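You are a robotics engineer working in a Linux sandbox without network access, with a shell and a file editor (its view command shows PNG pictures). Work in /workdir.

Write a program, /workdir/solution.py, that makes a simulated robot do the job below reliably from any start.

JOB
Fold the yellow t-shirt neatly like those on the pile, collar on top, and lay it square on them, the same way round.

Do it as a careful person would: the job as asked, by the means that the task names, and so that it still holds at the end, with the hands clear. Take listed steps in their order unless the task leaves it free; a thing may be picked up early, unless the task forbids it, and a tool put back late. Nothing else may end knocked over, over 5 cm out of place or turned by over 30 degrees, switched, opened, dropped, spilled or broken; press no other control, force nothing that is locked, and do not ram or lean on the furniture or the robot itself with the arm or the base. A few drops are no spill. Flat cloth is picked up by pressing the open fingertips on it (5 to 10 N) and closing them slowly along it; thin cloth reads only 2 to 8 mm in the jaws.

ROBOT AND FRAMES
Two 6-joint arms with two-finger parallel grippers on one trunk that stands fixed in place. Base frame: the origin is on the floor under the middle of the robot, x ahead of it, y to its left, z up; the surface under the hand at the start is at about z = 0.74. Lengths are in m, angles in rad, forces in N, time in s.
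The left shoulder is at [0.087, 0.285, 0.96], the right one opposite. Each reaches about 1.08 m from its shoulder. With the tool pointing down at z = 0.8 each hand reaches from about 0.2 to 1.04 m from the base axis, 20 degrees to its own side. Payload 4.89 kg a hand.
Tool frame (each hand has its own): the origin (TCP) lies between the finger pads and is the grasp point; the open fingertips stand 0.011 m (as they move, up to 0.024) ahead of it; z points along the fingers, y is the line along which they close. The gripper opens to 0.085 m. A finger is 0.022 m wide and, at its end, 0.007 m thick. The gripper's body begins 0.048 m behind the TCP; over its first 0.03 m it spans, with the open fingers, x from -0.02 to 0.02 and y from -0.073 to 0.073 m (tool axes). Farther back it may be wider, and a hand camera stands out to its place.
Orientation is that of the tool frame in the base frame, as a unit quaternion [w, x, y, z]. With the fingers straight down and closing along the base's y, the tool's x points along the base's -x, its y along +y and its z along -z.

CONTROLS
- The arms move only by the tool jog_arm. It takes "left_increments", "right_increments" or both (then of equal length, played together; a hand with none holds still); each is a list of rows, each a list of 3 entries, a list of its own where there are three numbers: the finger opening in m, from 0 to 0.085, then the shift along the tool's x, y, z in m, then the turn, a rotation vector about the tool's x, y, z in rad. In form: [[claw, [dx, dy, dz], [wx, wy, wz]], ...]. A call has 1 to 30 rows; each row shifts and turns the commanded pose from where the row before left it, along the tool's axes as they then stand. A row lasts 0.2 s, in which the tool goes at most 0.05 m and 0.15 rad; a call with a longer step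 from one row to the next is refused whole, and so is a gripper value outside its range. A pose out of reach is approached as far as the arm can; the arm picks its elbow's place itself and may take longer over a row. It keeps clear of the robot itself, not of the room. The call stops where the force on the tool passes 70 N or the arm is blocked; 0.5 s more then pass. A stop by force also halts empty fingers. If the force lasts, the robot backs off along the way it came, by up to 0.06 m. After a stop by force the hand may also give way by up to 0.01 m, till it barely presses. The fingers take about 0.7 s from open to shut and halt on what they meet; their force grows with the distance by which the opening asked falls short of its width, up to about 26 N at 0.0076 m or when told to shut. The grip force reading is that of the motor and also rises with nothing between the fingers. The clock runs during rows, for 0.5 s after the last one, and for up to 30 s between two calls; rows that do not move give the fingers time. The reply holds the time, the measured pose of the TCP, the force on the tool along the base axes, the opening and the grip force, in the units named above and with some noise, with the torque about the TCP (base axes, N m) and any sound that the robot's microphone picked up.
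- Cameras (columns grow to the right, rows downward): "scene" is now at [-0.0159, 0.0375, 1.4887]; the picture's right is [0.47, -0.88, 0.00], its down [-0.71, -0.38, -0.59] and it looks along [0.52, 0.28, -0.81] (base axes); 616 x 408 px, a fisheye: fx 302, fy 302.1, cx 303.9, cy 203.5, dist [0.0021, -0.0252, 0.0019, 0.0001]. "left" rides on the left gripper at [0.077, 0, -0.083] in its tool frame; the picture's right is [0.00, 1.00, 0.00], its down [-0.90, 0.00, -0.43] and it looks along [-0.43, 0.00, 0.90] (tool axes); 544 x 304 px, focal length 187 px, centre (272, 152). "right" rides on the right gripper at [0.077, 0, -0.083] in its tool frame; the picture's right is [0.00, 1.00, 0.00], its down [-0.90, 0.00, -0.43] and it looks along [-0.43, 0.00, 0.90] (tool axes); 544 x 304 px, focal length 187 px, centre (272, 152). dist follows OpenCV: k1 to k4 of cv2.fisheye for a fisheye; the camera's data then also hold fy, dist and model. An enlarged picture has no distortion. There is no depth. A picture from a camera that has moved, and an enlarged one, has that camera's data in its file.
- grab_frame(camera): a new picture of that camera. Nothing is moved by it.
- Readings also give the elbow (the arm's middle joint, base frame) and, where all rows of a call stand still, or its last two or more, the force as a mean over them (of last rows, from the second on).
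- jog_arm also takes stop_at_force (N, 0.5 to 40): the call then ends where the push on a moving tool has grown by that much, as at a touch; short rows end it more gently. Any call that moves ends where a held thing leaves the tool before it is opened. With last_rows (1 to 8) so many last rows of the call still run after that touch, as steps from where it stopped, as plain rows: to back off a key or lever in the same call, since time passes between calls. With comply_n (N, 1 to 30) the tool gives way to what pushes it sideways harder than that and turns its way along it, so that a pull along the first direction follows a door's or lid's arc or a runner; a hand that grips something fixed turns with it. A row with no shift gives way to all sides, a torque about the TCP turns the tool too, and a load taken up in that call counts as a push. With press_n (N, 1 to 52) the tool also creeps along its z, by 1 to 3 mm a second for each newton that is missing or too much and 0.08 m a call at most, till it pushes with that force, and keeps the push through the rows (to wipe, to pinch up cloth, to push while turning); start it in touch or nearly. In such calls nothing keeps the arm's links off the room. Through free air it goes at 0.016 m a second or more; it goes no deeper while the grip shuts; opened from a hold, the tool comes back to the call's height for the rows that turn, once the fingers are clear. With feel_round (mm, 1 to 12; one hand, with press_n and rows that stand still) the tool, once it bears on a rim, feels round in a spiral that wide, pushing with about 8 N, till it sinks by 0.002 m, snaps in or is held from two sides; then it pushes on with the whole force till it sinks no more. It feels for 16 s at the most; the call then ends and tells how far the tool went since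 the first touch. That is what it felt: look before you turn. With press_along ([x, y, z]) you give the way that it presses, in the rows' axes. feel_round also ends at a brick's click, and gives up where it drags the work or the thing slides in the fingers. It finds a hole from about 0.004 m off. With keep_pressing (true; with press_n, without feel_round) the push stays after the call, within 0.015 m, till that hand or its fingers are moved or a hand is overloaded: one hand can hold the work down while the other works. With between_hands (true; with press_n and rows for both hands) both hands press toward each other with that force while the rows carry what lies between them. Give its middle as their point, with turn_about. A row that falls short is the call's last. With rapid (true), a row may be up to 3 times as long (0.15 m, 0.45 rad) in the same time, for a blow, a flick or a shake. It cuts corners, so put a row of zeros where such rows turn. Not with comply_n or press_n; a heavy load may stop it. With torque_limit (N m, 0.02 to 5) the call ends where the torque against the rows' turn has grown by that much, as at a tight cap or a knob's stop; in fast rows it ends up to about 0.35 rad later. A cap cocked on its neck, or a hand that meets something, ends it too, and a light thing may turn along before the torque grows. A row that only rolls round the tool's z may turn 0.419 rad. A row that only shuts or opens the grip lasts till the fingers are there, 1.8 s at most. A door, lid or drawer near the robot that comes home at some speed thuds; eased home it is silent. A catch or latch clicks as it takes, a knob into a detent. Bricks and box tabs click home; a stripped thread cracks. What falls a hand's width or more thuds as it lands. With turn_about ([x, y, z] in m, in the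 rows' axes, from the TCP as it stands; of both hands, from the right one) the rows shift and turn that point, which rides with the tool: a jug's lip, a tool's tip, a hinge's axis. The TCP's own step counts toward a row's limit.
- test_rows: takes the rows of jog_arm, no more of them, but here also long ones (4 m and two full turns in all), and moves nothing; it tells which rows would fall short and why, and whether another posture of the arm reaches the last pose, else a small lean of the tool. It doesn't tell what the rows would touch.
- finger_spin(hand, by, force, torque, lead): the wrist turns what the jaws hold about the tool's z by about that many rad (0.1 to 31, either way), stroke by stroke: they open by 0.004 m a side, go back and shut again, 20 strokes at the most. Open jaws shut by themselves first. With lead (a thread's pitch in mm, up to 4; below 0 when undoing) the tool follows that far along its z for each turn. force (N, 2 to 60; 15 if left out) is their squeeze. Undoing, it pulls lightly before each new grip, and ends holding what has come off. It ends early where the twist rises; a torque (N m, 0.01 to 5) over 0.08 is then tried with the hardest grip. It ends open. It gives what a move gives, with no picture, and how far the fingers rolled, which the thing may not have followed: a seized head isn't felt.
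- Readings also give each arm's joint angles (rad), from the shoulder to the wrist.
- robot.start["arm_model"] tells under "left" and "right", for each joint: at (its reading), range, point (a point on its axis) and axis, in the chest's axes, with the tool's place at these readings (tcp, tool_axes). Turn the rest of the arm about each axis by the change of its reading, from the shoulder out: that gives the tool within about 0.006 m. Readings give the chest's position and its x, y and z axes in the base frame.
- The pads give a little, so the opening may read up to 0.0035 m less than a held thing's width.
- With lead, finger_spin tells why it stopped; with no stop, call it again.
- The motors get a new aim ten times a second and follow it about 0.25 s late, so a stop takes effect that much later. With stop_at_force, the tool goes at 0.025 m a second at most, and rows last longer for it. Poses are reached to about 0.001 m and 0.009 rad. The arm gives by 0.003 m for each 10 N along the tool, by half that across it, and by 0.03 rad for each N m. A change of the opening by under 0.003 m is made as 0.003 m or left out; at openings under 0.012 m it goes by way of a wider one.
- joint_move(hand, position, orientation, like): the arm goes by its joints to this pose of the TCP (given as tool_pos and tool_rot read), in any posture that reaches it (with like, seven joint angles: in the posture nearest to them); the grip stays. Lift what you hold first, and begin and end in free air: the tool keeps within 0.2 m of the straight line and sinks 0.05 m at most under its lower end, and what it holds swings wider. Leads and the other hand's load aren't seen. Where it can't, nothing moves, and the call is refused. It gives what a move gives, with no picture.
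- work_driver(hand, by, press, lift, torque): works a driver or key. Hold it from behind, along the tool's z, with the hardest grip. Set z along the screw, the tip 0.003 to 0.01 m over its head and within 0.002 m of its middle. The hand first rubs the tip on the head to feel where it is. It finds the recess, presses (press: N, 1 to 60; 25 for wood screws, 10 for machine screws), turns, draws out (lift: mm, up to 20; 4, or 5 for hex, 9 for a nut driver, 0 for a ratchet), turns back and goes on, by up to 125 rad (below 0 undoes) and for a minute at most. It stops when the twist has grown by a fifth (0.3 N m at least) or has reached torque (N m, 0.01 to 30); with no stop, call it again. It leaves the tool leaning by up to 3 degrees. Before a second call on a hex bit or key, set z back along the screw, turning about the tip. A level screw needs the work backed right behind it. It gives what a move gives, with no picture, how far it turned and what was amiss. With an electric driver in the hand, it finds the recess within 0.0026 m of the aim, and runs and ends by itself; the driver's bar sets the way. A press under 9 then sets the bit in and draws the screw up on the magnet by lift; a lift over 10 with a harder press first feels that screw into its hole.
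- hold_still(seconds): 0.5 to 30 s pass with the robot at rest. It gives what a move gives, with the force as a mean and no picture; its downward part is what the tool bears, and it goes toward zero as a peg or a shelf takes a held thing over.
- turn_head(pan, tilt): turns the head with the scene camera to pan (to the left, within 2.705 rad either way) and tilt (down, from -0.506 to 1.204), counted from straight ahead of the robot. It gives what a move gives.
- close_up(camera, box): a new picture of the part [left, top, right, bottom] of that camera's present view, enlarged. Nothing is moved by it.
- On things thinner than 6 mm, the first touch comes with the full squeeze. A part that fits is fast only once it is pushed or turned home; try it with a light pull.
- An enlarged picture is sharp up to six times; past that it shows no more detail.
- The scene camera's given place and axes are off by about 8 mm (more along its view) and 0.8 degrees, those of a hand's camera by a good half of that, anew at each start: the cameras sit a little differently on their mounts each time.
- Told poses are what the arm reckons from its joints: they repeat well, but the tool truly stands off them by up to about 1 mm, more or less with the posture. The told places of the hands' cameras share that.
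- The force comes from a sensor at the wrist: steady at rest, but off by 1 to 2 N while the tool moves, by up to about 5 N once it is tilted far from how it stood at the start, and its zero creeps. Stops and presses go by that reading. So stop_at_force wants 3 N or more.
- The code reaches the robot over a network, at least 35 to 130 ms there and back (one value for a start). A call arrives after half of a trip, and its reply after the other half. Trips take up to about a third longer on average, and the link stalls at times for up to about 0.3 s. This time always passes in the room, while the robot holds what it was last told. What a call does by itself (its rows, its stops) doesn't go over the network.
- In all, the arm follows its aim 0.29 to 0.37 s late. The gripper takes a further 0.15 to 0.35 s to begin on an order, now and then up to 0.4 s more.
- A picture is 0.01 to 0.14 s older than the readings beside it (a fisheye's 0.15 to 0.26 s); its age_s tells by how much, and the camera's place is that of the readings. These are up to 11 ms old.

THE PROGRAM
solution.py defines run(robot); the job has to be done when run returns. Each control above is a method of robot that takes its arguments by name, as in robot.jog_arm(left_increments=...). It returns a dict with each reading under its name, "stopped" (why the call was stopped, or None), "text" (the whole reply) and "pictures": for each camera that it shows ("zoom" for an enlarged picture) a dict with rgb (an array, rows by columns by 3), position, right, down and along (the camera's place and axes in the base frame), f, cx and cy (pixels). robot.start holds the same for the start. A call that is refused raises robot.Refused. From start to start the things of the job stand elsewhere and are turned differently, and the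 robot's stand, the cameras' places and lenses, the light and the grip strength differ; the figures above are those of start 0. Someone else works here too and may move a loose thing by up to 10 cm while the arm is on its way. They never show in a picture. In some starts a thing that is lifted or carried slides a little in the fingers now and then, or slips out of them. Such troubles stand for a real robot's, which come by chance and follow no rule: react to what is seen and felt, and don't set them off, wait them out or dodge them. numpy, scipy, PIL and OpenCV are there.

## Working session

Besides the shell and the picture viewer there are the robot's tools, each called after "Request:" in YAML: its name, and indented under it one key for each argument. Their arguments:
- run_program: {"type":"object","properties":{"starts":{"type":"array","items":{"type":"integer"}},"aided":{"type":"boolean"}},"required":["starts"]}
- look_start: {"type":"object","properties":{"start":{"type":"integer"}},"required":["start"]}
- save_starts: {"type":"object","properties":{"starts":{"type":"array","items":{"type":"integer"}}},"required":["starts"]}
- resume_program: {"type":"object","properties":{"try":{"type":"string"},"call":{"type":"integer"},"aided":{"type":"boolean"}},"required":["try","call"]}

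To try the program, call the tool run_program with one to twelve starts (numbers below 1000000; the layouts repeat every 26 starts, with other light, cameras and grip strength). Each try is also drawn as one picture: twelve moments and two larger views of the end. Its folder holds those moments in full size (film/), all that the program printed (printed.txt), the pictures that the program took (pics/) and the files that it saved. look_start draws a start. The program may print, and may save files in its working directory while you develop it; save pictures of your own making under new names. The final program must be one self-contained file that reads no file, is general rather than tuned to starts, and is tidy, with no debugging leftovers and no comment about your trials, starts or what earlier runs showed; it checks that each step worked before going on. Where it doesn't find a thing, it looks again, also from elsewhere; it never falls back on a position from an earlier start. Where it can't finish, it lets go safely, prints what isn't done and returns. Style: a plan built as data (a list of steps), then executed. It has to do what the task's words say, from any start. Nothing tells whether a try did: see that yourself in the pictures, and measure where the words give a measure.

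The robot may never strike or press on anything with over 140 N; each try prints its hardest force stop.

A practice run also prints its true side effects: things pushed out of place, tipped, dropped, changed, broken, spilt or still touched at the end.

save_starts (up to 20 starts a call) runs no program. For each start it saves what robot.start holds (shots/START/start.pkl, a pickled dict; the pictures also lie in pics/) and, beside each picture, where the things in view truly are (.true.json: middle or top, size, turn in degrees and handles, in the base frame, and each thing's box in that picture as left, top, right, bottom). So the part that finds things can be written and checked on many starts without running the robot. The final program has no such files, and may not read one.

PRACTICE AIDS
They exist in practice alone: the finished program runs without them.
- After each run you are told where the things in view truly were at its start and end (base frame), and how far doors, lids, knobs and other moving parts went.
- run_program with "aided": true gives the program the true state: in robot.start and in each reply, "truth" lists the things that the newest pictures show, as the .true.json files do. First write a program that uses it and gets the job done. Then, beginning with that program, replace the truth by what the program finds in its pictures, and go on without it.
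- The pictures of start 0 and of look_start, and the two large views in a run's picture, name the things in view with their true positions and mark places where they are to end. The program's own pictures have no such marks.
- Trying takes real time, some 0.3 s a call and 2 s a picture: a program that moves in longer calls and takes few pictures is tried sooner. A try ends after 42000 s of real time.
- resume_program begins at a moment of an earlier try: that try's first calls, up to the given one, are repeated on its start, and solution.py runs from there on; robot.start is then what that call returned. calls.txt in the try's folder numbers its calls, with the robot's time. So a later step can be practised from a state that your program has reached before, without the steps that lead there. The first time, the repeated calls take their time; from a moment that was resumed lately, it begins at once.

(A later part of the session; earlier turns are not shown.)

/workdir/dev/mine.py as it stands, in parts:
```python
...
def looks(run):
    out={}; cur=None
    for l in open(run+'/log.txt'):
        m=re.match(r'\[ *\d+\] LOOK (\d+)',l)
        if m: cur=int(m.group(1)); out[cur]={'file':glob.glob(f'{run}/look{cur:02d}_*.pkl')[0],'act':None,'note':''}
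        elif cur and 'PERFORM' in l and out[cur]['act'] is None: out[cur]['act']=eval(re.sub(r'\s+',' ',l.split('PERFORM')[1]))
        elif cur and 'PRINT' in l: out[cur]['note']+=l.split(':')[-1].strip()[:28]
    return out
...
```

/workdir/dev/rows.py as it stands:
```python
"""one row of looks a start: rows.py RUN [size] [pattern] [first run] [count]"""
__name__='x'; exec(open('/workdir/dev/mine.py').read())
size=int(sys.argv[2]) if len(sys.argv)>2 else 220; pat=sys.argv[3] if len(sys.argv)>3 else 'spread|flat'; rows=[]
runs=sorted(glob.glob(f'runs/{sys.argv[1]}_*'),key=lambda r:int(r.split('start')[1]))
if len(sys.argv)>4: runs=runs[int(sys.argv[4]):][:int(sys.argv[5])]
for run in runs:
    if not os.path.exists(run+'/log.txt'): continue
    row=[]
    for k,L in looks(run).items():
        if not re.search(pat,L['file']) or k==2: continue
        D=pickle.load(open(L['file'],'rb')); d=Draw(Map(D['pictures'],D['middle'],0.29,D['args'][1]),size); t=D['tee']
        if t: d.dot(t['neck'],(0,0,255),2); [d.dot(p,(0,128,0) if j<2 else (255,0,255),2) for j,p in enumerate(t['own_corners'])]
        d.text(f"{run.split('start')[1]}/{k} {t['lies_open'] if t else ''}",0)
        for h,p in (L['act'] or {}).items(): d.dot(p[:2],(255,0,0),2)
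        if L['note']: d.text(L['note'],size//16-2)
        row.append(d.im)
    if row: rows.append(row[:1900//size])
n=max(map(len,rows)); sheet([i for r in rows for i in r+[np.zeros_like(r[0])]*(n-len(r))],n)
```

Request:
run_program:
  starts: [52,54,58,59,60,61,64,66,68,69,71,75]
  aided: true

```text
start 52: the program ran to its end; ended at 238 s after 107 calls; force stops 0; side effects: none; picture: runs/032_start52/film.png
truly, at the start (base frame, m): yellow t-shirt middle [0.766, 0.18, 0.774], its own corners (two of the hem, then the upper outer ends) [[0.749, 0.148, 0.741], [0.75, 0.207, 0.741], [0.722, 0.27, 0.741], [0.817, 0.136, 0.741]], the middle of its top edge [0.763, 0.211, 0.803], 18% lying open
truly, at the end (base frame, m): yellow t-shirt middle [0.682, -0.519, 0.794], its own corners (two of the hem, then the upper outer ends) [[0.79, -0.507, 0.79], [0.817, -0.539, 0.79], [0.667, -0.487, 0.801], [0.669, -0.531, 0.786]], the middle of its top edge [0.754, -0.527, 0.794], 27% lying open
Offset [ 0.007 -0.005  0.019  0.222  0.167  0.751  0.015]
Done: the folded shirt lies on the pile.

start 54: the program ran to its end; ended at 244 s after 115 calls; force stops 0; side effects: wj tee on the floor; picture: runs/032_start54/film.png
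truly, at the start (base frame, m): yellow t-shirt middle [0.696, -0.197, 0.774], its own corners (two of the hem, then the upper outer ends) [[0.702, -0.233, 0.741], [0.667, -0.185, 0.741], [0.606, -0.153, 0.741], [0.763, -0.201, 0.741]], the middle of its top edge [0.675, -0.175, 0.803], 17% lying open
truly, at the end (base frame, m): yellow t-shirt middle [0.544, 0.16, 0.015], its own corners (two of the hem, then the upper outer ends) [[0.351, 0.166, 0.005], [0.361, 0.213, 0.007], [0.67, 0.165, 0.044], [0.595, 0.108, 0.001]], the middle of its top edge [0.67, 0.168, 0.003], 35% lying open
While spreading the shirt: the move was stopped: stopped in row 1 (left hand): the arm was blocked (arm near the other arm); the commanded pose is now the measured one.
While spreading the shirt: the move was stopped: stopped in row 1 (left hand): the arm was blocked (arm near the other arm); the commanded pose is now the measured one.
While letting go: the left hand fell short.
While spreading the shirt: the move was stopped: stopped in row 1 (left hand): the arm was blocked (arm near the other arm); the commanded pose is now the measured one.
Could not spread the shirt flat and face down: the shirt or the pile is not to be seen on the table.
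Not done: spread the shirt flat and face down; fold the left side in; find the left fold straight; fold the right side in; find the right fold straight; find the strip even; fold the collar down to the hem; find the pile again; find the shirt neatly folded; draw it onto the pile; find it square on the pile; take the hands clear.

start 58: the program ran to its end; ended at 232 s after 111 calls; force stops 0; side effects: none; picture: runs/032_start58/film.png
truly, at the start (base frame, m): yellow t-shirt middle [0.563, 0.04, 0.774], its own corners (two of the hem, then the upper outer ends) [[0.545, 0.008, 0.741], [0.547, 0.067, 0.741], [0.52, 0.13, 0.741], [0.613, -0.005, 0.741]], the middle of its top edge [0.561, 0.071, 0.803], 17% lying open
truly, at the end (base frame, m): yellow t-shirt middle [0.667, 0.021, 0.754], its own corners (two of the hem, then the upper outer ends) [[0.783, 0.053, 0.756], [0.782, 0.005, 0.756], [0.67, 0.069, 0.754], [0.65, -0.016, 0.749]], the middle of its top edge [0.757, 0.036, 0.762], 27% lying open
While spreading the shirt: the left hand fell short.
Could not draw it onto the pile: the shirt is not where it was seen.
Not done: draw it onto the pile; find it square on the pile; take the hands clear.

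start 59: the program ran to its end; ended at 218 s after 107 calls; force stops 0; side effects: none; picture: runs/032_start59/film.png
truly, at the start (base frame, m): yellow t-shirt middle [0.717, 0.376, 0.774], its own corners (two of the hem, then the upper outer ends) [[0.691, 0.35, 0.741], [0.709, 0.406, 0.741], [0.699, 0.474, 0.741], [0.753, 0.319, 0.741]], the middle of its top edge [0.722, 0.406, 0.803], 18% lying open; folded red t-shirt middle [0.695, -0.315, 0.771], turned -89.0 degrees; folded teal t-shirt middle [0.705, -0.311, 0.75], turned -91.0 degrees
truly, at the end (base frame, m): yellow t-shirt middle [0.7, 0.092, 0.752], its own corners (two of the hem, then the upper outer ends) [[0.598, 0.118, 0.742], [0.664, 0.199, 0.751], [0.969, 0.095, 0.756], [0.501, 0.047, 0.745]], the middle of its top edge [0.741, 0.115, 0.752], 42% lying open; folded red t-shirt middle [0.695, -0.315, 0.771], turned -89.0 degrees; folded teal t-shirt middle [0.705, -0.311, 0.75], turned -91.0 degrees
While spreading the shirt: the move was stopped: stopped in row 1 (left hand): the arm was blocked (arm near the other arm); the commanded pose is now the measured one.
While spreading the shirt: the left hand fell short.
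While spreading the shirt: the move was stopped: stopped in row 1 (left hand): the arm was blocked (arm near the other arm); the commanded pose is now the measured one.
Could not spread the shirt flat and face down: the shirt would not lie flat.
Not done: spread the shirt flat and face down; fold the left side in; find the left fold straight; fold the right side in; find the right fold straight; find the strip even; fold the collar down to the hem; find the pile again; find the shirt neatly folded; draw it onto the pile; find it square on the pile; take the hands clear.

start 60: the program ran to its end; ended at 276 s after 126 calls; force stops 0; side effects: none; picture: runs/032_start60/film.png
truly, at the start (base frame, m): yellow t-shirt middle [0.665, -0.011, 0.774], its own corners (two of the hem, then the upper outer ends) [[0.657, -0.046, 0.741], [0.643, 0.011, 0.741], [0.599, 0.064, 0.741], [0.726, -0.04, 0.741]], the middle of its top edge [0.654, 0.018, 0.803], 17% lying open
truly, at the end (base frame, m): yellow t-shirt middle [0.647, 0.064, 0.743], its own corners (two of the hem, then the upper outer ends) [[0.874, 0.222, 0.752], [0.866, -0.076, 0.755], [0.549, -0.171, 0.753], [0.556, 0.301, 0.758]], the middle of its top edge [0.451, 0.063, 0.742], 95% lying open
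Could not spread the shirt flat and face down: the shirt would not lie flat.
Not done: spread the shirt flat and face down; fold the left side in; find the left fold straight; fold the right side in; find the right fold straight; find the strip even; fold the collar down to the hem; find the pile again; find the shirt neatly folded; draw it onto the pile; find it square on the pile; take the hands clear.

start 61: the program ran to its end; ended at 271 s after 119 calls; force stops 0; side effects: none; picture: runs/032_start61/film.png
truly, at the start (base frame, m): yellow t-shirt middle [0.705, -0.012, 0.774], its own corners (two of the hem, then the upper outer ends) [[0.697, -0.047, 0.741], [0.681, 0.01, 0.741], [0.637, 0.062, 0.741], [0.765, -0.04, 0.741]], the middle of its top edge [0.693, 0.017, 0.803], 17% lying open
truly, at the end (base frame, m): yellow t-shirt middle [0.64, -0.715, 0.793], its own corners (two of the hem, then the upper outer ends) [[0.773, -0.69, 0.785], [0.764, -0.735, 0.793], [0.639, -0.665, 0.794], [0.609, -0.746, 0.79]], the middle of its top edge [0.724, -0.71, 0.787], 28% lying open
While spreading the shirt: the move was stopped: stopped in row 1 (left hand): the arm was blocked (arm near the other arm); the commanded pose is now the measured one.
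Offset [ 0.009 -0.003 -0.022  0.216  0.174  0.569  0.013]
Done: the folded shirt lies on the pile.

start 64: the program ran to its end; ended at 194 s after 85 calls; force stops 0; side effects: none; picture: runs/032_start64/film.png
truly, at the start (base frame, m): yellow t-shirt middle [0.701, -0.233, 0.774], its own corners (two of the hem, then the upper outer ends) [[0.683, -0.265, 0.741], [0.684, -0.206, 0.741], [0.656, -0.143, 0.741], [0.751, -0.277, 0.741]], the middle of its top edge [0.697, -0.202, 0.803], 18% lying open
truly, at the end (base frame, m): yellow t-shirt middle [0.699, -0.16, 0.744], its own corners (two of the hem, then the upper outer ends) [[0.907, 0.022, 0.748], [0.923, -0.266, 0.751], [0.621, -0.401, 0.749], [0.606, 0.02, 0.741]], the middle of its top edge [0.506, -0.18, 0.742], 92% lying open
Could not fold the left side in: the arms cannot do that there.
Not done: fold the left side in; find the left fold straight; fold the right side in; find the right fold straight; find the strip even; fold the collar down to the hem; find the pile again; find the shirt neatly folded; draw it onto the pile; find it square on the pile; take the hands clear.

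start 66: the program ran to its end; ended at 313 s after 145 calls; force stops 0; side effects: none; picture: runs/032_start66/film.png
truly, at the start (base frame, m): yellow t-shirt middle [0.729, 0.1, 0.774], its own corners (two of the hem, then the upper outer ends) [[0.758, 0.123, 0.741], [0.734, 0.068, 0.741], [0.737, 0.0, 0.741], [0.7, 0.159, 0.741]], the middle of its top edge [0.721, 0.07, 0.803], 17% lying open
truly, at the end (base frame, m): yellow t-shirt middle [0.818, 0.72, 0.793], its own corners (two of the hem, then the upper outer ends) [[0.697, 0.684, 0.79], [0.714, 0.755, 0.79], [0.799, 0.674, 0.794], [0.809, 0.765, 0.791]], the middle of its top edge [0.717, 0.718, 0.793], 27% lying open
Offset [-0.003 -0.006 -0.049  0.21   0.182  0.726  0.015]
Done: the folded shirt lies on the pile.

start 68: the program ran to its end; ended at 246 s after 117 calls; force stops 0; side effects: none; picture: runs/032_start68/film.png
truly, at the start (base frame, m): yellow t-shirt middle [0.779, 0.001, 0.774], its own corners (two of the hem, then the upper outer ends) [[0.805, 0.027, 0.741], [0.788, -0.029, 0.741], [0.798, -0.097, 0.741], [0.743, 0.057, 0.741]], the middle of its top edge [0.774, -0.029, 0.803], 17% lying open
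truly, at the end (base frame, m): yellow t-shirt middle [0.558, 0.01, 0.745], its own corners (two of the hem, then the upper outer ends) [[0.343, -0.153, 0.747], [0.333, 0.17, 0.75], [0.625, 0.191, 0.741], [0.631, -0.129, 0.741]], the middle of its top edge [0.757, 0.01, 0.742], 92% lying open
While spreading the shirt: the left hand fell short.
While spreading the shirt: the left hand fell short.
While letting go: the left hand fell short.
Could not spread the shirt flat and face down: the shirt would not lie flat.
Not done: spread the shirt flat and face down; fold the left side in; find the left fold straight; fold the right side in; find the right fold straight; find the strip even; fold the collar down to the hem; find the pile again; find the shirt neatly folded; draw it onto the pile; find it square on the pile; take the hands clear.

start 69: the program ran to its end; ended at 220 s after 101 calls; force stops 0; side effects: none; picture: runs/032_start69/film.png
truly, at the start (base frame, m): yellow t-shirt middle [0.591, 0.097, 0.774], its own corners (two of the hem, then the upper outer ends) [[0.574, 0.065, 0.741], [0.575, 0.124, 0.741], [0.548, 0.187, 0.741], [0.641, 0.053, 0.741]], the middle of its top edge [0.588, 0.128, 0.803], 18% lying open
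truly, at the end (base frame, m): yellow t-shirt middle [0.487, -0.622, 0.793], its own corners (two of the hem, then the upper outer ends) [[0.612, -0.608, 0.791], [0.604, -0.645, 0.796], [0.494, -0.582, 0.794], [0.482, -0.653, 0.789]], the middle of its top edge [0.576, -0.638, 0.79], 28% lying open; folded red t-shirt middle [0.495, -0.615, 0.771], turned -89.0 degrees; folded teal t-shirt middle [0.505, -0.611, 0.75], turned -91.0 degrees
Offset [ 0.009 -0.008 -0.072  0.21   0.178  0.566  0.021]
Done: the folded shirt lies on the pile.

start 71: the program ran to its end; ended at 253 s after 101 calls; force stops 0; side effects: none; picture: runs/032_start71/film.png
truly, at the start (base frame, m): yellow t-shirt middle [0.676, -0.003, 0.774], its own corners (two of the hem, then the upper outer ends) [[0.677, -0.04, 0.741], [0.648, 0.012, 0.741], [0.593, 0.052, 0.741], [0.742, -0.016, 0.741]], the middle of its top edge [0.658, 0.022, 0.803], 17% lying open
truly, at the end (base frame, m): yellow t-shirt middle [1.136, -0.445, 0.796], its own corners (two of the hem, then the upper outer ends) [[1.184, -0.317, 0.792], [1.239, -0.395, 0.792], [1.131, -0.412, 0.797], [1.127, -0.467, 0.791]], the middle of its top edge [1.203, -0.4, 0.8], 28% lying open
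While spreading the shirt: the right hand fell short.
Offset [ 0.01   0.001 -0.018  0.205  0.19   0.889  0.021]
Done: the folded shirt lies on the pile.

start 75: the program ran to its end; ended at 261 s after 131 calls; force stops 0; side effects: none; picture: runs/032_start75/film.png
truly, at the start (base frame, m): yellow t-shirt middle [0.481, 0.026, 0.774], its own corners (two of the hem, then the upper outer ends) [[0.452, 0.004, 0.741], [0.478, 0.058, 0.741], [0.478, 0.126, 0.741], [0.509, -0.035, 0.741]], the middle of its top edge [0.491, 0.055, 0.803], 17% lying open
truly, at the end (base frame, m): yellow t-shirt middle [0.737, -0.022, 0.766], its own corners (two of the hem, then the upper outer ends) [[0.642, -0.06, 0.762], [0.688, 0.054, 0.742], [0.604, -0.015, 0.742], [0.718, 0.013, 0.741]], the middle of its top edge [0.658, -0.021, 0.745], 19% lying open
While spreading the shirt: the left hand fell short.
While spreading the shirt: the right hand fell short.
Could not spread the shirt flat and face down: the shirt would not lie flat.
Not done: spread the shirt flat and face down; fold the left side in; find the left fold straight; fold the right side in; find the right fold straight; find the strip even; fold the collar down to the hem; find the pile again; find the shirt neatly folded; draw it onto the pile; find it square on the pile; take the hands clear.
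```

```bash
cd /workdir; sed -i "s/        elif cur and 'PRINT' in l:/        elif cur and ' LAY ' in l: out[cur]['note']+=l.split(' LAY ')[1].split()[0][7:]+' '\n        elif cur and 'PRINT' in l:/" dev/mine.py; sed -i "s/if not re.search(pat,L\['file'\]) or k==2: continue/if not re.search(pat,L['file']) or k==2 or 'check_side' in L['file']: continue/" dev/rows.py; python3 dev/rows.py 032 200 look 0 6; cp dev/v.png dev/v1.png;  python3 dev/rows.py 032 200 look 6 6
```

```text
(no output)
```

View /workdir/dev/v1.png

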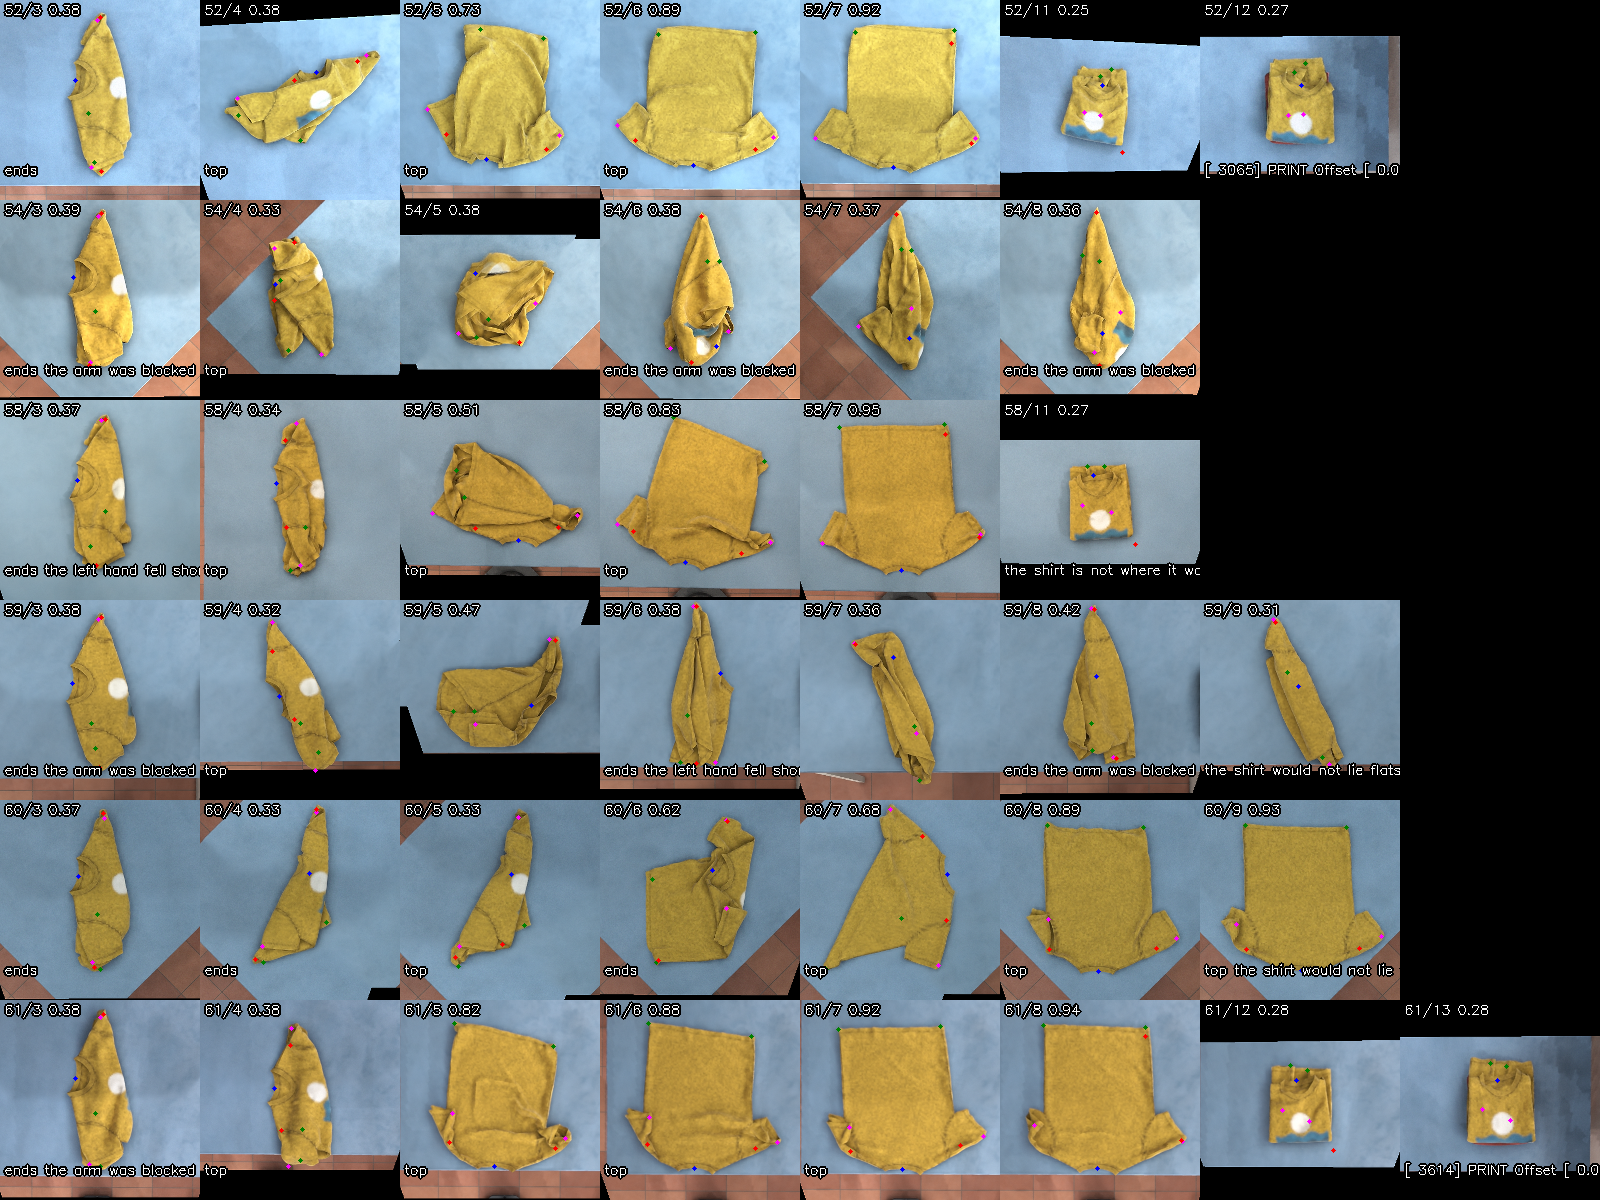

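View /workdir/dev/v.png

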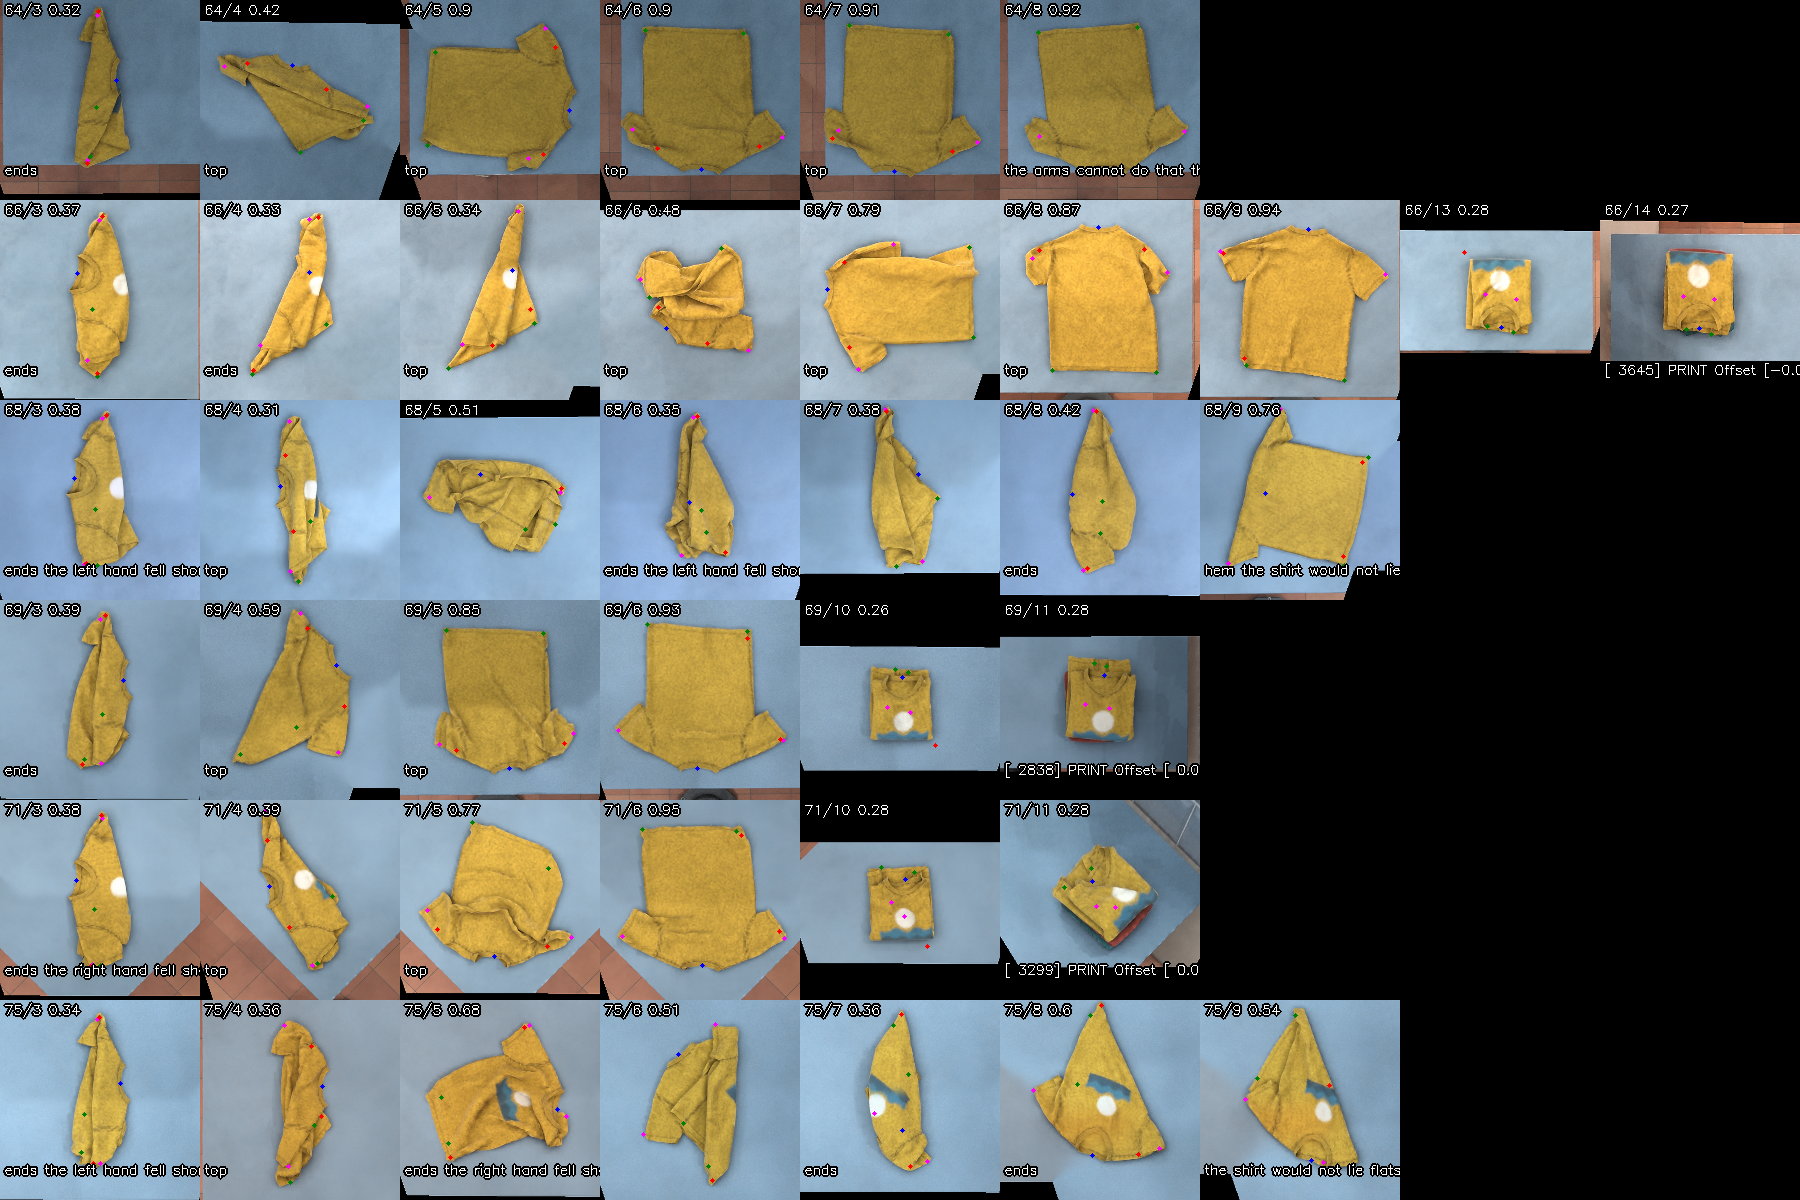

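```bash
cd /workdir; for s in 54 59 61 58 68 71 75; do echo == $s; grep -n -m1 -A22 'LAY lay_by_ends' runs/032_start$s/log.txt | sed 's/^[0-9]*-\[ *[0-9]*\]//' | awk '{print} /PRINT/{exit}' | cut -c1-250; done
```

```text
== 54
23:[  444] LAY lay_by_ends [Grip(place=array([ 0.916, -0.083]), outward=array([0.08 , 0.997]), drop=0.085), Grip(place=array([ 0.474, -0.047]), outward=array([0.08 , 0.997]), drop=0.085)] [0.08  0.997]
 PERFORM {'left': array([ 0.916, -0.083,  0.76 , -0.213,  0.276, -0.162,  0.04 ]), 'right': array([ 0.474, -0.047,  0.76 ,  3.061,  0.   ,  0.   ,  0.04 ])}
   #22 t=47.1 l:[ 0.909 -0.077  0.893] F[0.0, 0.7, -0.8] w0.0405 r:[ 0.475 -0.045  0.893] F[-0.6, 0.1, 0.3] w0.0396 
   #24 t=54.2 l:[ 0.91  -0.079  0.767] F[0.5, 0.9, 0.4] w0.0044 r:[ 0.475 -0.048  0.768] F[-0.5, -1.8, 11.1] w0.0039 
   #25 t=57.5 l:[0.933 0.169 1.147] F[0.8, -0.3, -1.2] w0.0044 r:[0.497 0.165 1.149] F[-0.3, 0.0, -0.2] w0.0039 
   #26 t=58.5 l:[0.938 0.168 1.146] F[-0.4, 0.8, -1.9] w0.0044 r:[0.493 0.165 1.149] F[0.5, 0.4, -0.4] w0.0039 
   #27 t=59.4 l:[0.944 0.168 1.148] F[-1.0, 1.0, -1.7] w0.0044 r:[0.486 0.164 1.149] F[1.1, 0.4, -0.2] w0.0039 
   #28 t=60.3 l:[0.949 0.168 1.145] F[-0.7, 1.2, -1.5] w0.0044 r:[0.48  0.165 1.149] F[1.7, 0.2, 0.0] w0.0039 
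   #29 t=61.3 l:[0.955 0.168 1.147] F[-3.1, 0.4, -2.1] w0.0044 r:[0.474 0.164 1.148] F[3.8, 0.1, 0.5] w0.0039 
   #30 t=62.0 l:[0.955 0.168 1.147] F[-2.2, 0.3, -1.8] w0.0044 r:[0.474 0.164 1.148] F[3.3, 0.2, 0.3] w0.0039 stopped in row 1 (left hand): the arm was blocked (arm near the other arm); the commanded pose is now the measured one
 PRINT While spreading the shirt: the move was stopped: stopped in row 1 (left hand): the arm was blocked (arm near the other arm); the commanded pose is now the measured one.
== 59
23:[  394] LAY lay_by_ends [Grip(place=array([0.966, 0.086]), outward=array([0.012, 1.   ]), drop=0.085), Grip(place=array([0.53 , 0.091]), outward=array([0.012, 1.   ]), drop=0.085)] [0.012 1.   ]
 PERFORM {'left': array([ 0.966,  0.086,  0.76 , -0.012,  0.225, -0.083,  0.04 ]), 'right': array([ 0.53 ,  0.091,  0.76 , -0.012,  0.   ,  0.   ,  0.04 ])}
   #22 t=40.9 l:[0.96  0.089 0.893] F[0.5, 0.0, 0.1] w0.0401 r:[0.53  0.091 0.892] F[-1.2, -1.2, 0.8] w0.0401 
   #24 t=45.0 l:[0.961 0.088 0.767] F[0.4, 0.2, 1.3] w0.0036 r:[0.53  0.091 0.766] F[-0.6, -0.9, 3.1] w0.0047 
   #25 t=48.5 l:[0.889 0.373 1.148] F[-0.1, -0.2, -0.3] w0.0036 r:[0.488 0.213 1.15 ] F[-0.3, -0.4, 0.5] w0.0047 
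   #26 t=49.5 l:[0.892 0.375 1.148] F[0.5, -0.4, -0.1] w0.0036 r:[0.482 0.213 1.149] F[0.2, -0.1, 0.2] w0.0047 
   #27 t=50.4 l:[0.9   0.377 1.149] F[-0.5, 0.3, -0.6] w0.0036 r:[0.48  0.212 1.149] F[0.0, -0.5, 0.4] w0.0047 
   #28 t=51.1 l:[0.9   0.377 1.149] F[-0.1, 0.2, -0.7] w0.0036 r:[0.48  0.212 1.149] F[0.0, -0.9, 0.1] w0.0047 stopped in row 1 (left hand): the arm was blocked (arm near the other arm); the commanded pose is now the measured one
 PRINT While spreading the shirt: the move was stopped: stopped in row 1 (left hand): the arm was blocked (arm near the other arm); the commanded pose is now the measured one.
== 61
23:[  412] LAY lay_by_ends [Grip(place=array([ 0.925, -0.039]), outward=array([0.039, 0.999]), drop=0.085), Grip(place=array([ 0.477, -0.021]), outward=array([0.039, 0.999]), drop=0.085)] [0.039 0.999]
 PERFORM {'right': array([ 0.925, -0.039,  0.76 , -0.039,  0.146,  0.064,  0.04 ]), 'left': array([ 0.477, -0.021,  0.76 , -3.18 ,  0.   ,  0.   ,  0.04 ])}
   #22 t=46.5 l:[ 0.477 -0.022  0.896] F[0.1, 0.2, -0.2] w0.0403 r:[ 0.921 -0.039  0.894] F[-0.4, 0.2, 1.1] w0.04 
   #24 t=50.2 l:[ 0.477 -0.022  0.766] F[1.0, 1.3, 8.1] w0.0048 r:[ 0.922 -0.04   0.767] F[-0.8, 0.0, 1.1] w0.0029 
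   #25 t=53.5 l:[ 0.496 -0.164  1.149] F[0.7, 0.3, -0.7] w0.0045 r:[ 0.936 -0.17   1.147] F[-0.8, 0.6, 0.8] w0.0029 
   #26 t=54.4 l:[ 0.489 -0.165  1.149] F[0.9, 0.3, -0.4] w0.0045 r:[ 0.94  -0.167  1.147] F[-1.6, 0.0, 0.2] w0.0029 
   #27 t=55.4 l:[ 0.483 -0.164  1.15 ] F[1.3, 0.4, -0.1] w0.0045 r:[ 0.946 -0.168  1.147] F[-1.1, -0.1, 0.8] w0.0029 
   #28 t=56.4 l:[ 0.478 -0.165  1.148] F[1.6, 0.1, -0.5] w0.0045 r:[ 0.952 -0.168  1.146] F[-2.0, -0.2, 1.4] w0.0029 
   #29 t=57.3 l:[ 0.476 -0.165  1.148] F[2.1, -0.1, -0.4] w0.0045 r:[ 0.957 -0.169  1.147] F[-2.8, 0.3, 1.0] w0.0029 
   #30 t=58.2 l:[ 0.475 -0.165  1.149] F[2.7, 0.1, -0.4] w0.0045 r:[ 0.963 -0.168  1.145] F[-3.6, -0.1, 1.1] w0.0029 
   #31 t=59.0 l:[ 0.475 -0.165  1.149] F[2.2, 0.4, -0.9] w0.0045 r:[ 0.963 -0.168  1.146] F[-3.2, 0.1, 0.9] w0.0029 stopped in row 1 (left hand): the arm was blocked (arm near the other arm); the commanded pose is now the measured one
 PRINT While spreading the shirt: the move was stopped: stopped in row 1 (left hand): the arm was blocked (arm near the other arm); the commanded pose is now the measured one.
== 58
23:[  444] LAY lay_by_ends [Grip(place=array([ 0.846, -0.035]), outward=array([0.063, 0.998]), drop=0.085), Grip(place=array([ 0.423, -0.008]), outward=array([0.063, 0.998]), drop=0.085)] [0.063 0.998]
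 PERFORM {'left': array([ 0.846, -0.035,  0.76 , -0.063,  0.   ,  0.   ,  0.04 ]), 'right': array([ 0.423, -0.008,  0.76 , -0.063,  0.   ,  0.   ,  0.04 ])}
   #22 t=42.6 l:[ 0.844 -0.034  0.893] F[0.3, -0.2, -0.3] w0.0405 r:[ 0.423 -0.009  0.894] F[1.2, 0.0, -0.3] w0.0396 
   #24 t=46.9 l:[ 0.847 -0.035  0.766] F[0.1, 0.5, 2.2] w0.0036 r:[ 0.423 -0.009  0.767] F[1.3, -1.0, 7.3] w0.0041 
   #25 t=50.1 l:[ 0.793 -0.158  1.145] F[-0.9, 0.7, 0.2] w0.0036 r:[ 0.379 -0.164  1.15 ] F[1.0, -0.2, 0.0] w0.0041 
   #26 t=51.1 l:[ 0.799 -0.158  1.146] F[-0.7, 0.8, 0.3] w0.0036 r:[ 0.372 -0.164  1.149] F[1.7, -0.3, -0.4] w0.0041 
   #27 t=52.1 l:[ 0.804 -0.157  1.145] F[-1.9, 0.9, 0.4] w0.0036 r:[ 0.366 -0.165  1.149] F[1.1, 0.4, -0.4] w0.0041 
   #28 t=53.1 l:[ 0.81  -0.158  1.146] F[-2.0, 0.8, 0.3] w0.0036 r:[ 0.36  -0.165  1.149] F[1.7, 0.1, -0.7] w0.0041 
   #29 t=54.2 l:[ 0.816 -0.158  1.145] F[-3.0, 0.2, 0.5] w0.0036 r:[ 0.354 -0.165  1.149] F[1.9, 0.6, 0.0] w0.0041 
   #30 t=55.2 l:[ 0.821 -0.157  1.144] F[-4.3, 0.7, 0.7] w0.0036 r:[ 0.348 -0.165  1.15 ] F[3.6, -0.1, -0.4] w0.0041 
   #31 t=57.9 l:[0.83  0.066 0.875] F[-3.6, 0.2, 0.0] w0.0036 r:[0.348 0.057 0.884] F[4.4, -0.4, 0.1] w0.0041 
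 PRINT While spreading the shirt: the left hand fell short.
== 68
23:[  465] LAY lay_by_ends [Grip(place=array([ 0.852, -0.039]), outward=array([0.136, 0.991]), drop=0.085), Grip(place=array([0.423, 0.02 ]), outward=array([0.136, 0.991]), drop=0.085)] [0.136 0.991]
 PERFORM {'left': array([ 0.852, -0.039,  0.76 , -0.137,  0.035, -0.02 ,  0.04 ]), 'right': array([ 0.423,  0.02 ,  0.76 , -0.137,  0.   ,  0.   ,  0.04 ])}
   #22 t=47.9 l:[0.362 0.31  1.022] F[0.4, -0.6, 0.3] w0.0851 r:[0.423 0.023 0.895] F[0.3, -0.4, 0.0] w0.0399 
   #23 t=52.2 l:[ 0.85  -0.038  0.893] F[-0.4, -0.4, -0.1] w0.0395 r:[0.423 0.023 0.895] F[-0.2, 0.2, 0.6] w0.0399 
   #25 t=55.2 l:[ 0.851 -0.038  0.766] F[0.1, 0.0, 1.9] w0.0042 r:[0.424 0.02  0.769] F[-0.3, -3.3, 15.3] w0.003 
   #26 t=58.3 l:[ 0.796 -0.157  1.145] F[-0.9, -0.6, -1.4] w0.0042 r:[ 0.372 -0.165  1.149] F[-0.3, -0.3, 0.1] w0.003 
   #27 t=59.4 l:[ 0.803 -0.157  1.146] F[-1.3, -1.0, -1.2] w0.0042 r:[ 0.368 -0.165  1.148] F[1.3, -0.4, -0.5] w0.003 
   #28 t=60.2 l:[ 0.808 -0.158  1.145] F[-2.2, -0.5, -1.1] w0.0042 r:[ 0.361 -0.165  1.149] F[1.3, -0.5, 0.1] w0.003 
   #29 t=61.2 l:[ 0.814 -0.158  1.146] F[-2.9, -0.8, -1.2] w0.0042 r:[ 0.356 -0.165  1.149] F[2.3, -0.5, -0.6] w0.003 
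   #30 t=63.9 l:[0.825 0.091 0.844] F[-2.3, -0.7, -0.1] w0.0042 r:[0.357 0.068 0.872] F[2.0, -0.2, -0.3] w0.003 
 PRINT While spreading the shirt: the left hand fell short.
== 71
23:[  476] LAY lay_by_ends [Grip(place=array([0.915, 0.112]), outward=array([0.076, 0.997]), drop=0.085), Grip(place=array([0.479, 0.145]), outward=array([0.076, 0.997]), drop=0.085)] [0.076 0.997]
 PERFORM {'right': array([ 0.915,  0.112,  0.76 , -2.539,  0.276,  0.311,  0.04 ]), 'left': array([ 0.479,  0.145,  0.76 , -3.218,  0.199, -0.015,  0.04 ])}
   #22 t=53.5 l:[0.474 0.145 0.893] F[0.2, 0.0, 0.0] w0.0404 r:[0.908 0.103 0.892] F[0.0, 0.1, -2.1] w0.04 
   #24 t=60.5 l:[0.474 0.145 0.767] F[-1.2, 1.1, 6.9] w0.006 r:[0.908 0.104 0.77 ] F[-0.1, 0.9, 1.2] w0.0032 
   #25 t=64.2 l:[ 0.531 -0.125  1.147] F[0.1, 0.6, -0.8] w0.0048 r:[0.93  0.029 1.142] F[-1.1, 0.5, -3.2] w0.0032 
   #26 t=66.1 l:[ 0.526 -0.127  1.149] F[0.7, 0.8, -0.3] w0.0048 r:[0.935 0.032 1.141] F[-1.2, 0.0, -3.0] w0.0032 
   #27 t=67.0 l:[ 0.52  -0.129  1.149] F[1.4, 0.8, -0.8] w0.0048 r:[0.941 0.031 1.143] F[-1.5, -0.1, -3.4] w0.0032 
   #28 t=67.9 l:[ 0.514 -0.131  1.148] F[1.8, 1.0, -0.5] w0.0048 r:[0.946 0.033 1.143] F[-2.3, -0.5, -3.6] w0.0032 
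   #29 t=68.7 l:[ 0.509 -0.133  1.149] F[2.6, 1.2, -1.0] w0.0048 r:[0.952 0.035 1.142] F[-3.2, -1.3, -3.4] w0.0032 
   #30 t=72.0 l:[0.389 0.176 0.775] F[2.6, 0.7, -0.1] w0.0048 r:[0.837 0.321 0.777] F[-1.9, -0.1, -3.8] w0.0032 
 PRINT While spreading the shirt: the right hand fell short.
== 75
23:[  387] LAY lay_by_ends [Grip(place=array([ 0.846, -0.032]), outward=array([0.038, 0.999]), drop=0.085), Grip(place=array([ 0.422, -0.016]), outward=array([0.038, 0.999]), drop=0.085)] [0.038 0.999]
 PERFORM {'left': array([ 0.846, -0.032,  0.76 , -0.038,  0.   ,  0.   ,  0.04 ]), 'right': array([ 0.422, -0.016,  0.76 , -0.038,  0.   ,  0.   ,  0.04 ])}
   #22 t=40.1 l:[ 0.846 -0.03   0.893] F[0.5, 0.5, -0.4] w0.0409 r:[ 0.422 -0.015  0.893] F[-0.1, 0.2, 0.0] w0.0397 
   #24 t=44.2 l:[ 0.846 -0.032  0.765] F[0.6, 0.4, 1.9] w0.0037 r:[ 0.422 -0.016  0.766] F[-0.3, -0.4, 5.4] w0.004 
   #25 t=47.2 l:[ 0.784 -0.158  1.145] F[0.1, 0.1, 0.3] w0.0037 r:[ 0.368 -0.165  1.149] F[0.1, 0.5, -0.9] w0.004 
   #26 t=48.1 l:[ 0.789 -0.158  1.146] F[-0.4, -0.4, 0.2] w0.0037 r:[ 0.362 -0.165  1.149] F[0.6, 0.5, -1.0] w0.004 
   #27 t=48.9 l:[ 0.795 -0.158  1.146] F[-0.9, 0.4, 0.5] w0.0037 r:[ 0.355 -0.165  1.149] F[1.0, 0.7, -0.4] w0.004 
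   #28 t=49.8 l:[ 0.801 -0.158  1.146] F[-1.4, 0.1, 1.0] w0.0037 r:[ 0.35  -0.165  1.149] F[1.6, 0.3, -0.4] w0.004 
   #29 t=50.6 l:[ 0.807 -0.158  1.146] F[-2.0, 0.2, 0.3] w0.0037 r:[ 0.343 -0.164  1.15 ] F[2.3, 0.0, 0.0] w0.004 
   #30 t=51.5 l:[ 0.812 -0.158  1.146] F[-3.2, -0.2, 0.0] w0.0037 r:[ 0.338 -0.165  1.149] F[3.9, 0.0, -0.3] w0.004 
   #31 t=54.1 l:[0.822 0.092 0.844] F[-4.1, -0.2, 0.0] w0.0037 r:[0.339 0.065 0.872] F[3.9, 0.1, -0.6] w0.004 
 PRINT While spreading the shirt: the left hand fell short.
```

```bash
cd /workdir; tail -42 runs/032_start54/log.txt | cut -c1-230
```

```text
[ 2384]   #71 t=161.8 l:[0.951 0.168 1.147] F[-0.9, 0.5, -1.2] w0.0023 r:[0.478 0.165 1.15 ] F[2.5, -0.2, 0.1] w0.0039 
[ 2411]   #72 t=162.8 l:[0.951 0.168 1.146] F[-1.3, 0.4, -1.3] w0.0023 r:[0.472 0.164 1.149] F[2.4, 0.0, -0.3] w0.0039 
[ 2434]   #73 t=163.6 l:[0.951 0.168 1.147] F[-1.8, 0.6, -1.6] w0.0023 r:[0.472 0.164 1.149] F[2.2, 0.3, -0.2] w0.0039 stopped in row 1 (left hand): the arm was blocked (arm near the other arm); the commanded pose is now the measu
[ 2434] PRINT While spreading the shirt: the move was stopped: stopped in row 1 (left hand): the arm was blocked (arm near the other arm); the commanded pose is now the measured one.
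[ 2460]   #74 t=164.5 l:[0.951 0.167 1.105] F[-2.3, -0.1, -1.0] w0.0023 r:[0.472 0.164 1.141] F[2.5, 0.0, -0.3] w0.0039 
[ 2460] PRINT While letting go: the left hand fell short.
[ 2494]   #75 t=166.1 l:[0.951 0.168 1.104] F[0.0, 0.7, -1.7] w0.0304 r:[0.472 0.164 1.141] F[0.3, -0.1, 0.2] w0.0299 
[ 2510]   #76 t=172.1 l:[0.601 0.3   1.313] F[0.3, 0.6, -1.8] w0.0851 r:[ 0.601 -0.3    1.314] F[-0.3, 1.5, 0.4] w0.0851 
[ 2516]   #78 t=174.2 l:[0.601 0.3   1.313] F[0.8, 0.3, -1.4] w0.0851 r:[ 0.601 -0.3    1.314] F[-0.1, 1.6, 0.7] w0.0851 
[ 2524]   #80 t=177.3 l:[0.74  0.168 1.113] F[0.4, 0.6, 0.1] w0.0851 r:[ 0.359 -0.311  1.025] F[0.2, -0.2, 0.1] w0.0851 
[ 2527]   #82 t=178.8 l:[0.865 0.174 1.111] F[0.1, 0.6, -0.5] w0.0851 r:[ 0.359 -0.311  1.025] F[0.0, -0.5, 0.3] w0.0851 
[ 2533]   #84 t=181.3 l:[0.556 0.139 1.112] F[-0.3, 0.9, 0.0] w0.0851 r:[ 0.359 -0.311  1.025] F[0.2, 0.2, 0.1] w0.0851 
[ 2534] LOOK 7 call 85 area 0.052 {'name': 'yellow t-shirt', 'centre': [0.754, 0.16, 0.753], 'corners': [[0.561, 0.126, 0.754], [1.012, 0.163, 0.752], [1.019, 0.178, 0.745], [0.686, 0.285, 0.741]], 'top_z': 0.786, 'own_corners': [
[ 2534] COLLAR None
[ 2534] PERFORM {'left': array([ 1.011,  0.173,  0.76 ,  0.059,  0.271, -0.07 ,  0.04 ])}
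[ 2540]   #86 t=184.8 l:[1.003 0.173 0.913] F[-0.5, 0.4, -1.4] w0.0405 r:[ 0.359 -0.311  1.025] F[0.1, 0.0, 0.5] w0.0851 
[ 2573]   #88 t=187.8 l:[1.005 0.174 0.767] F[-0.7, 0.4, 0.5] w0.0028 r:[ 0.359 -0.311  1.025] F[0.1, -0.4, 0.3] w0.0851 
[ 2700]   #89 t=194.6 l:[ 0.481 -0.079  1.298] F[0.4, 0.7, -0.4] w0.0028 r:[ 0.359 -0.311  1.025] F[0.1, 0.0, 0.4] w0.0851 
[ 2800]   #90 t=200.3 l:[ 0.931 -0.074  0.891] F[-0.2, 0.9, 0.2] w0.0396 r:[ 0.359 -0.311  1.025] F[0.0, 0.1, 0.0] w0.0851 
[ 2810]   #91 t=205.4 l:[0.36  0.311 1.022] F[1.6, 1.2, 0.6] w0.0396 r:[ 0.57  -0.08   1.113] F[-0.4, 0.0, 0.1] w0.0851 
[ 2816]   #93 t=207.4 l:[0.36  0.311 1.022] F[0.6, 0.5, -0.4] w0.0396 r:[ 0.803 -0.087  1.114] F[-0.3, 0.4, 0.3] w0.0851 
[ 2816] LOOK 8 call 94 area 0.05 {'name': 'yellow t-shirt', 'centre': [0.646, -0.092, 0.756], 'corners': [[0.507, -0.159, 0.75], [0.924, -0.083, 0.756], [0.924, -0.083, 0.756], [0.456, -0.081, 0.748]], 'top_z': 0.788, 'own_corners
[ 2817] COLLAR None
[ 2817] LAY lay_by_ends [Grip(place=array([ 0.91 , -0.083]), outward=array([-0.017,  1.   ]), drop=0.085), Grip(place=array([ 0.467, -0.091]), outward=array([-0.017,  1.   ]), drop=0.085)] [-0.017  1.   ]
[ 2817] PERFORM {'left': array([ 0.91 , -0.083,  0.76 , -0.217,  0.275, -0.163,  0.04 ]), 'right': array([ 0.467, -0.091,  0.76 ,  3.159,  0.   ,  0.   ,  0.04 ])}
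[ 2831]   #95 t=215.0 l:[ 0.904 -0.078  0.892] F[0.1, 1.7, -0.8] w0.0396 r:[ 0.469 -0.09   0.892] F[0.2, -0.3, 0.3] w0.0405 
[ 2911]   #97 t=219.5 l:[ 0.904 -0.08   0.767] F[0.2, 1.2, 0.1] w0.0028 r:[ 0.468 -0.092  0.767] F[0.4, -0.8, 9.0] w0.0044 
[ 2980]   #98 t=222.8 l:[0.933 0.167 1.148] F[0.3, 1.0, -0.8] w0.0028 r:[0.498 0.165 1.149] F[0.4, -0.1, -0.7] w0.0037 
[ 2998]   #99 t=223.7 l:[0.938 0.169 1.146] F[0.3, 0.3, -1.4] w0.0028 r:[0.493 0.164 1.149] F[0.9, 0.5, 0.1] w0.0037 
[ 3015]   #100 t=224.7 l:[0.943 0.167 1.147] F[-0.3, 0.2, -1.9] w0.0028 r:[0.486 0.165 1.149] F[1.2, 0.0, 0.4] w0.0037 
[ 3042]   #101 t=225.8 l:[0.949 0.17  1.146] F[-1.6, 0.7, -1.2] w0.0028 r:[0.48  0.164 1.149] F[1.6, 0.4, 0.0] w0.0037 
[ 3062]   #102 t=226.7 l:[0.955 0.167 1.146] F[-2.1, 0.4, -1.0] w0.0028 r:[0.475 0.165 1.149] F[2.3, 0.4, -0.4] w0.0037 
[ 3082]   #103 t=227.7 l:[0.959 0.169 1.147] F[-2.5, 1.1, -2.2] w0.0028 r:[0.471 0.164 1.149] F[2.9, 0.1, -0.4] w0.0037 
[ 3094]   #104 t=228.4 l:[0.959 0.169 1.147] F[-1.9, 0.4, -1.7] w0.0028 r:[0.472 0.164 1.149] F[2.9, 0.0, -0.3] w0.0037 stopped in row 1 (left hand): the arm was blocked (arm near the other arm); the commanded pose is now the meas
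[ 3094] PRINT While spreading the shirt: the move was stopped: stopped in row 1 (left hand): the arm was blocked (arm near the other arm); the commanded pose is now the measured one.
[ 3115]   #105 t=229.7 l:[0.96  0.168 1.146] F[0.3, 0.9, -0.6] w0.0297 r:[0.472 0.164 1.148] F[0.0, 0.2, -0.1] w0.0297 
[ 3141]   #106 t=235.7 l:[0.6   0.3   1.313] F[1.2, 0.3, -1.3] w0.0851 r:[ 0.599 -0.3    1.313] F[-0.3, 1.6, 0.9] w0.0851 
[ 3146]   #108 t=237.9 l:[0.6   0.3   1.314] F[1.2, 0.0, -1.7] w0.0851 r:[ 0.599 -0.3    1.313] F[-0.2, 1.4, 1.2] w0.0851 
[ 3152]   #111 t=240.7 l:[0.6   0.3   1.314] F[1.3, 0.4, -1.9] w0.0851 r:[ 0.599 -0.3    1.313] F[-0.4, 1.3, 1.3] w0.0851 
[ 3161]   #114 t=243.9 l:[0.6   0.3   1.314] F[0.9, 0.1, -1.8] w0.0851 r:[ 0.599 -0.3    1.313] F[-0.2, 1.2, 1.2] w0.0851 
[ 3163] PRINT Could not spread the shirt flat and face down: the shirt or the pile is not to be seen on the table.
[ 3163] PRINT Not done: spread the shirt flat and face down; fold the left side in; find the left fold straight; fold the right side in; find the right fold straight; find the strip even; fold the collar down to the hem; find the 
```

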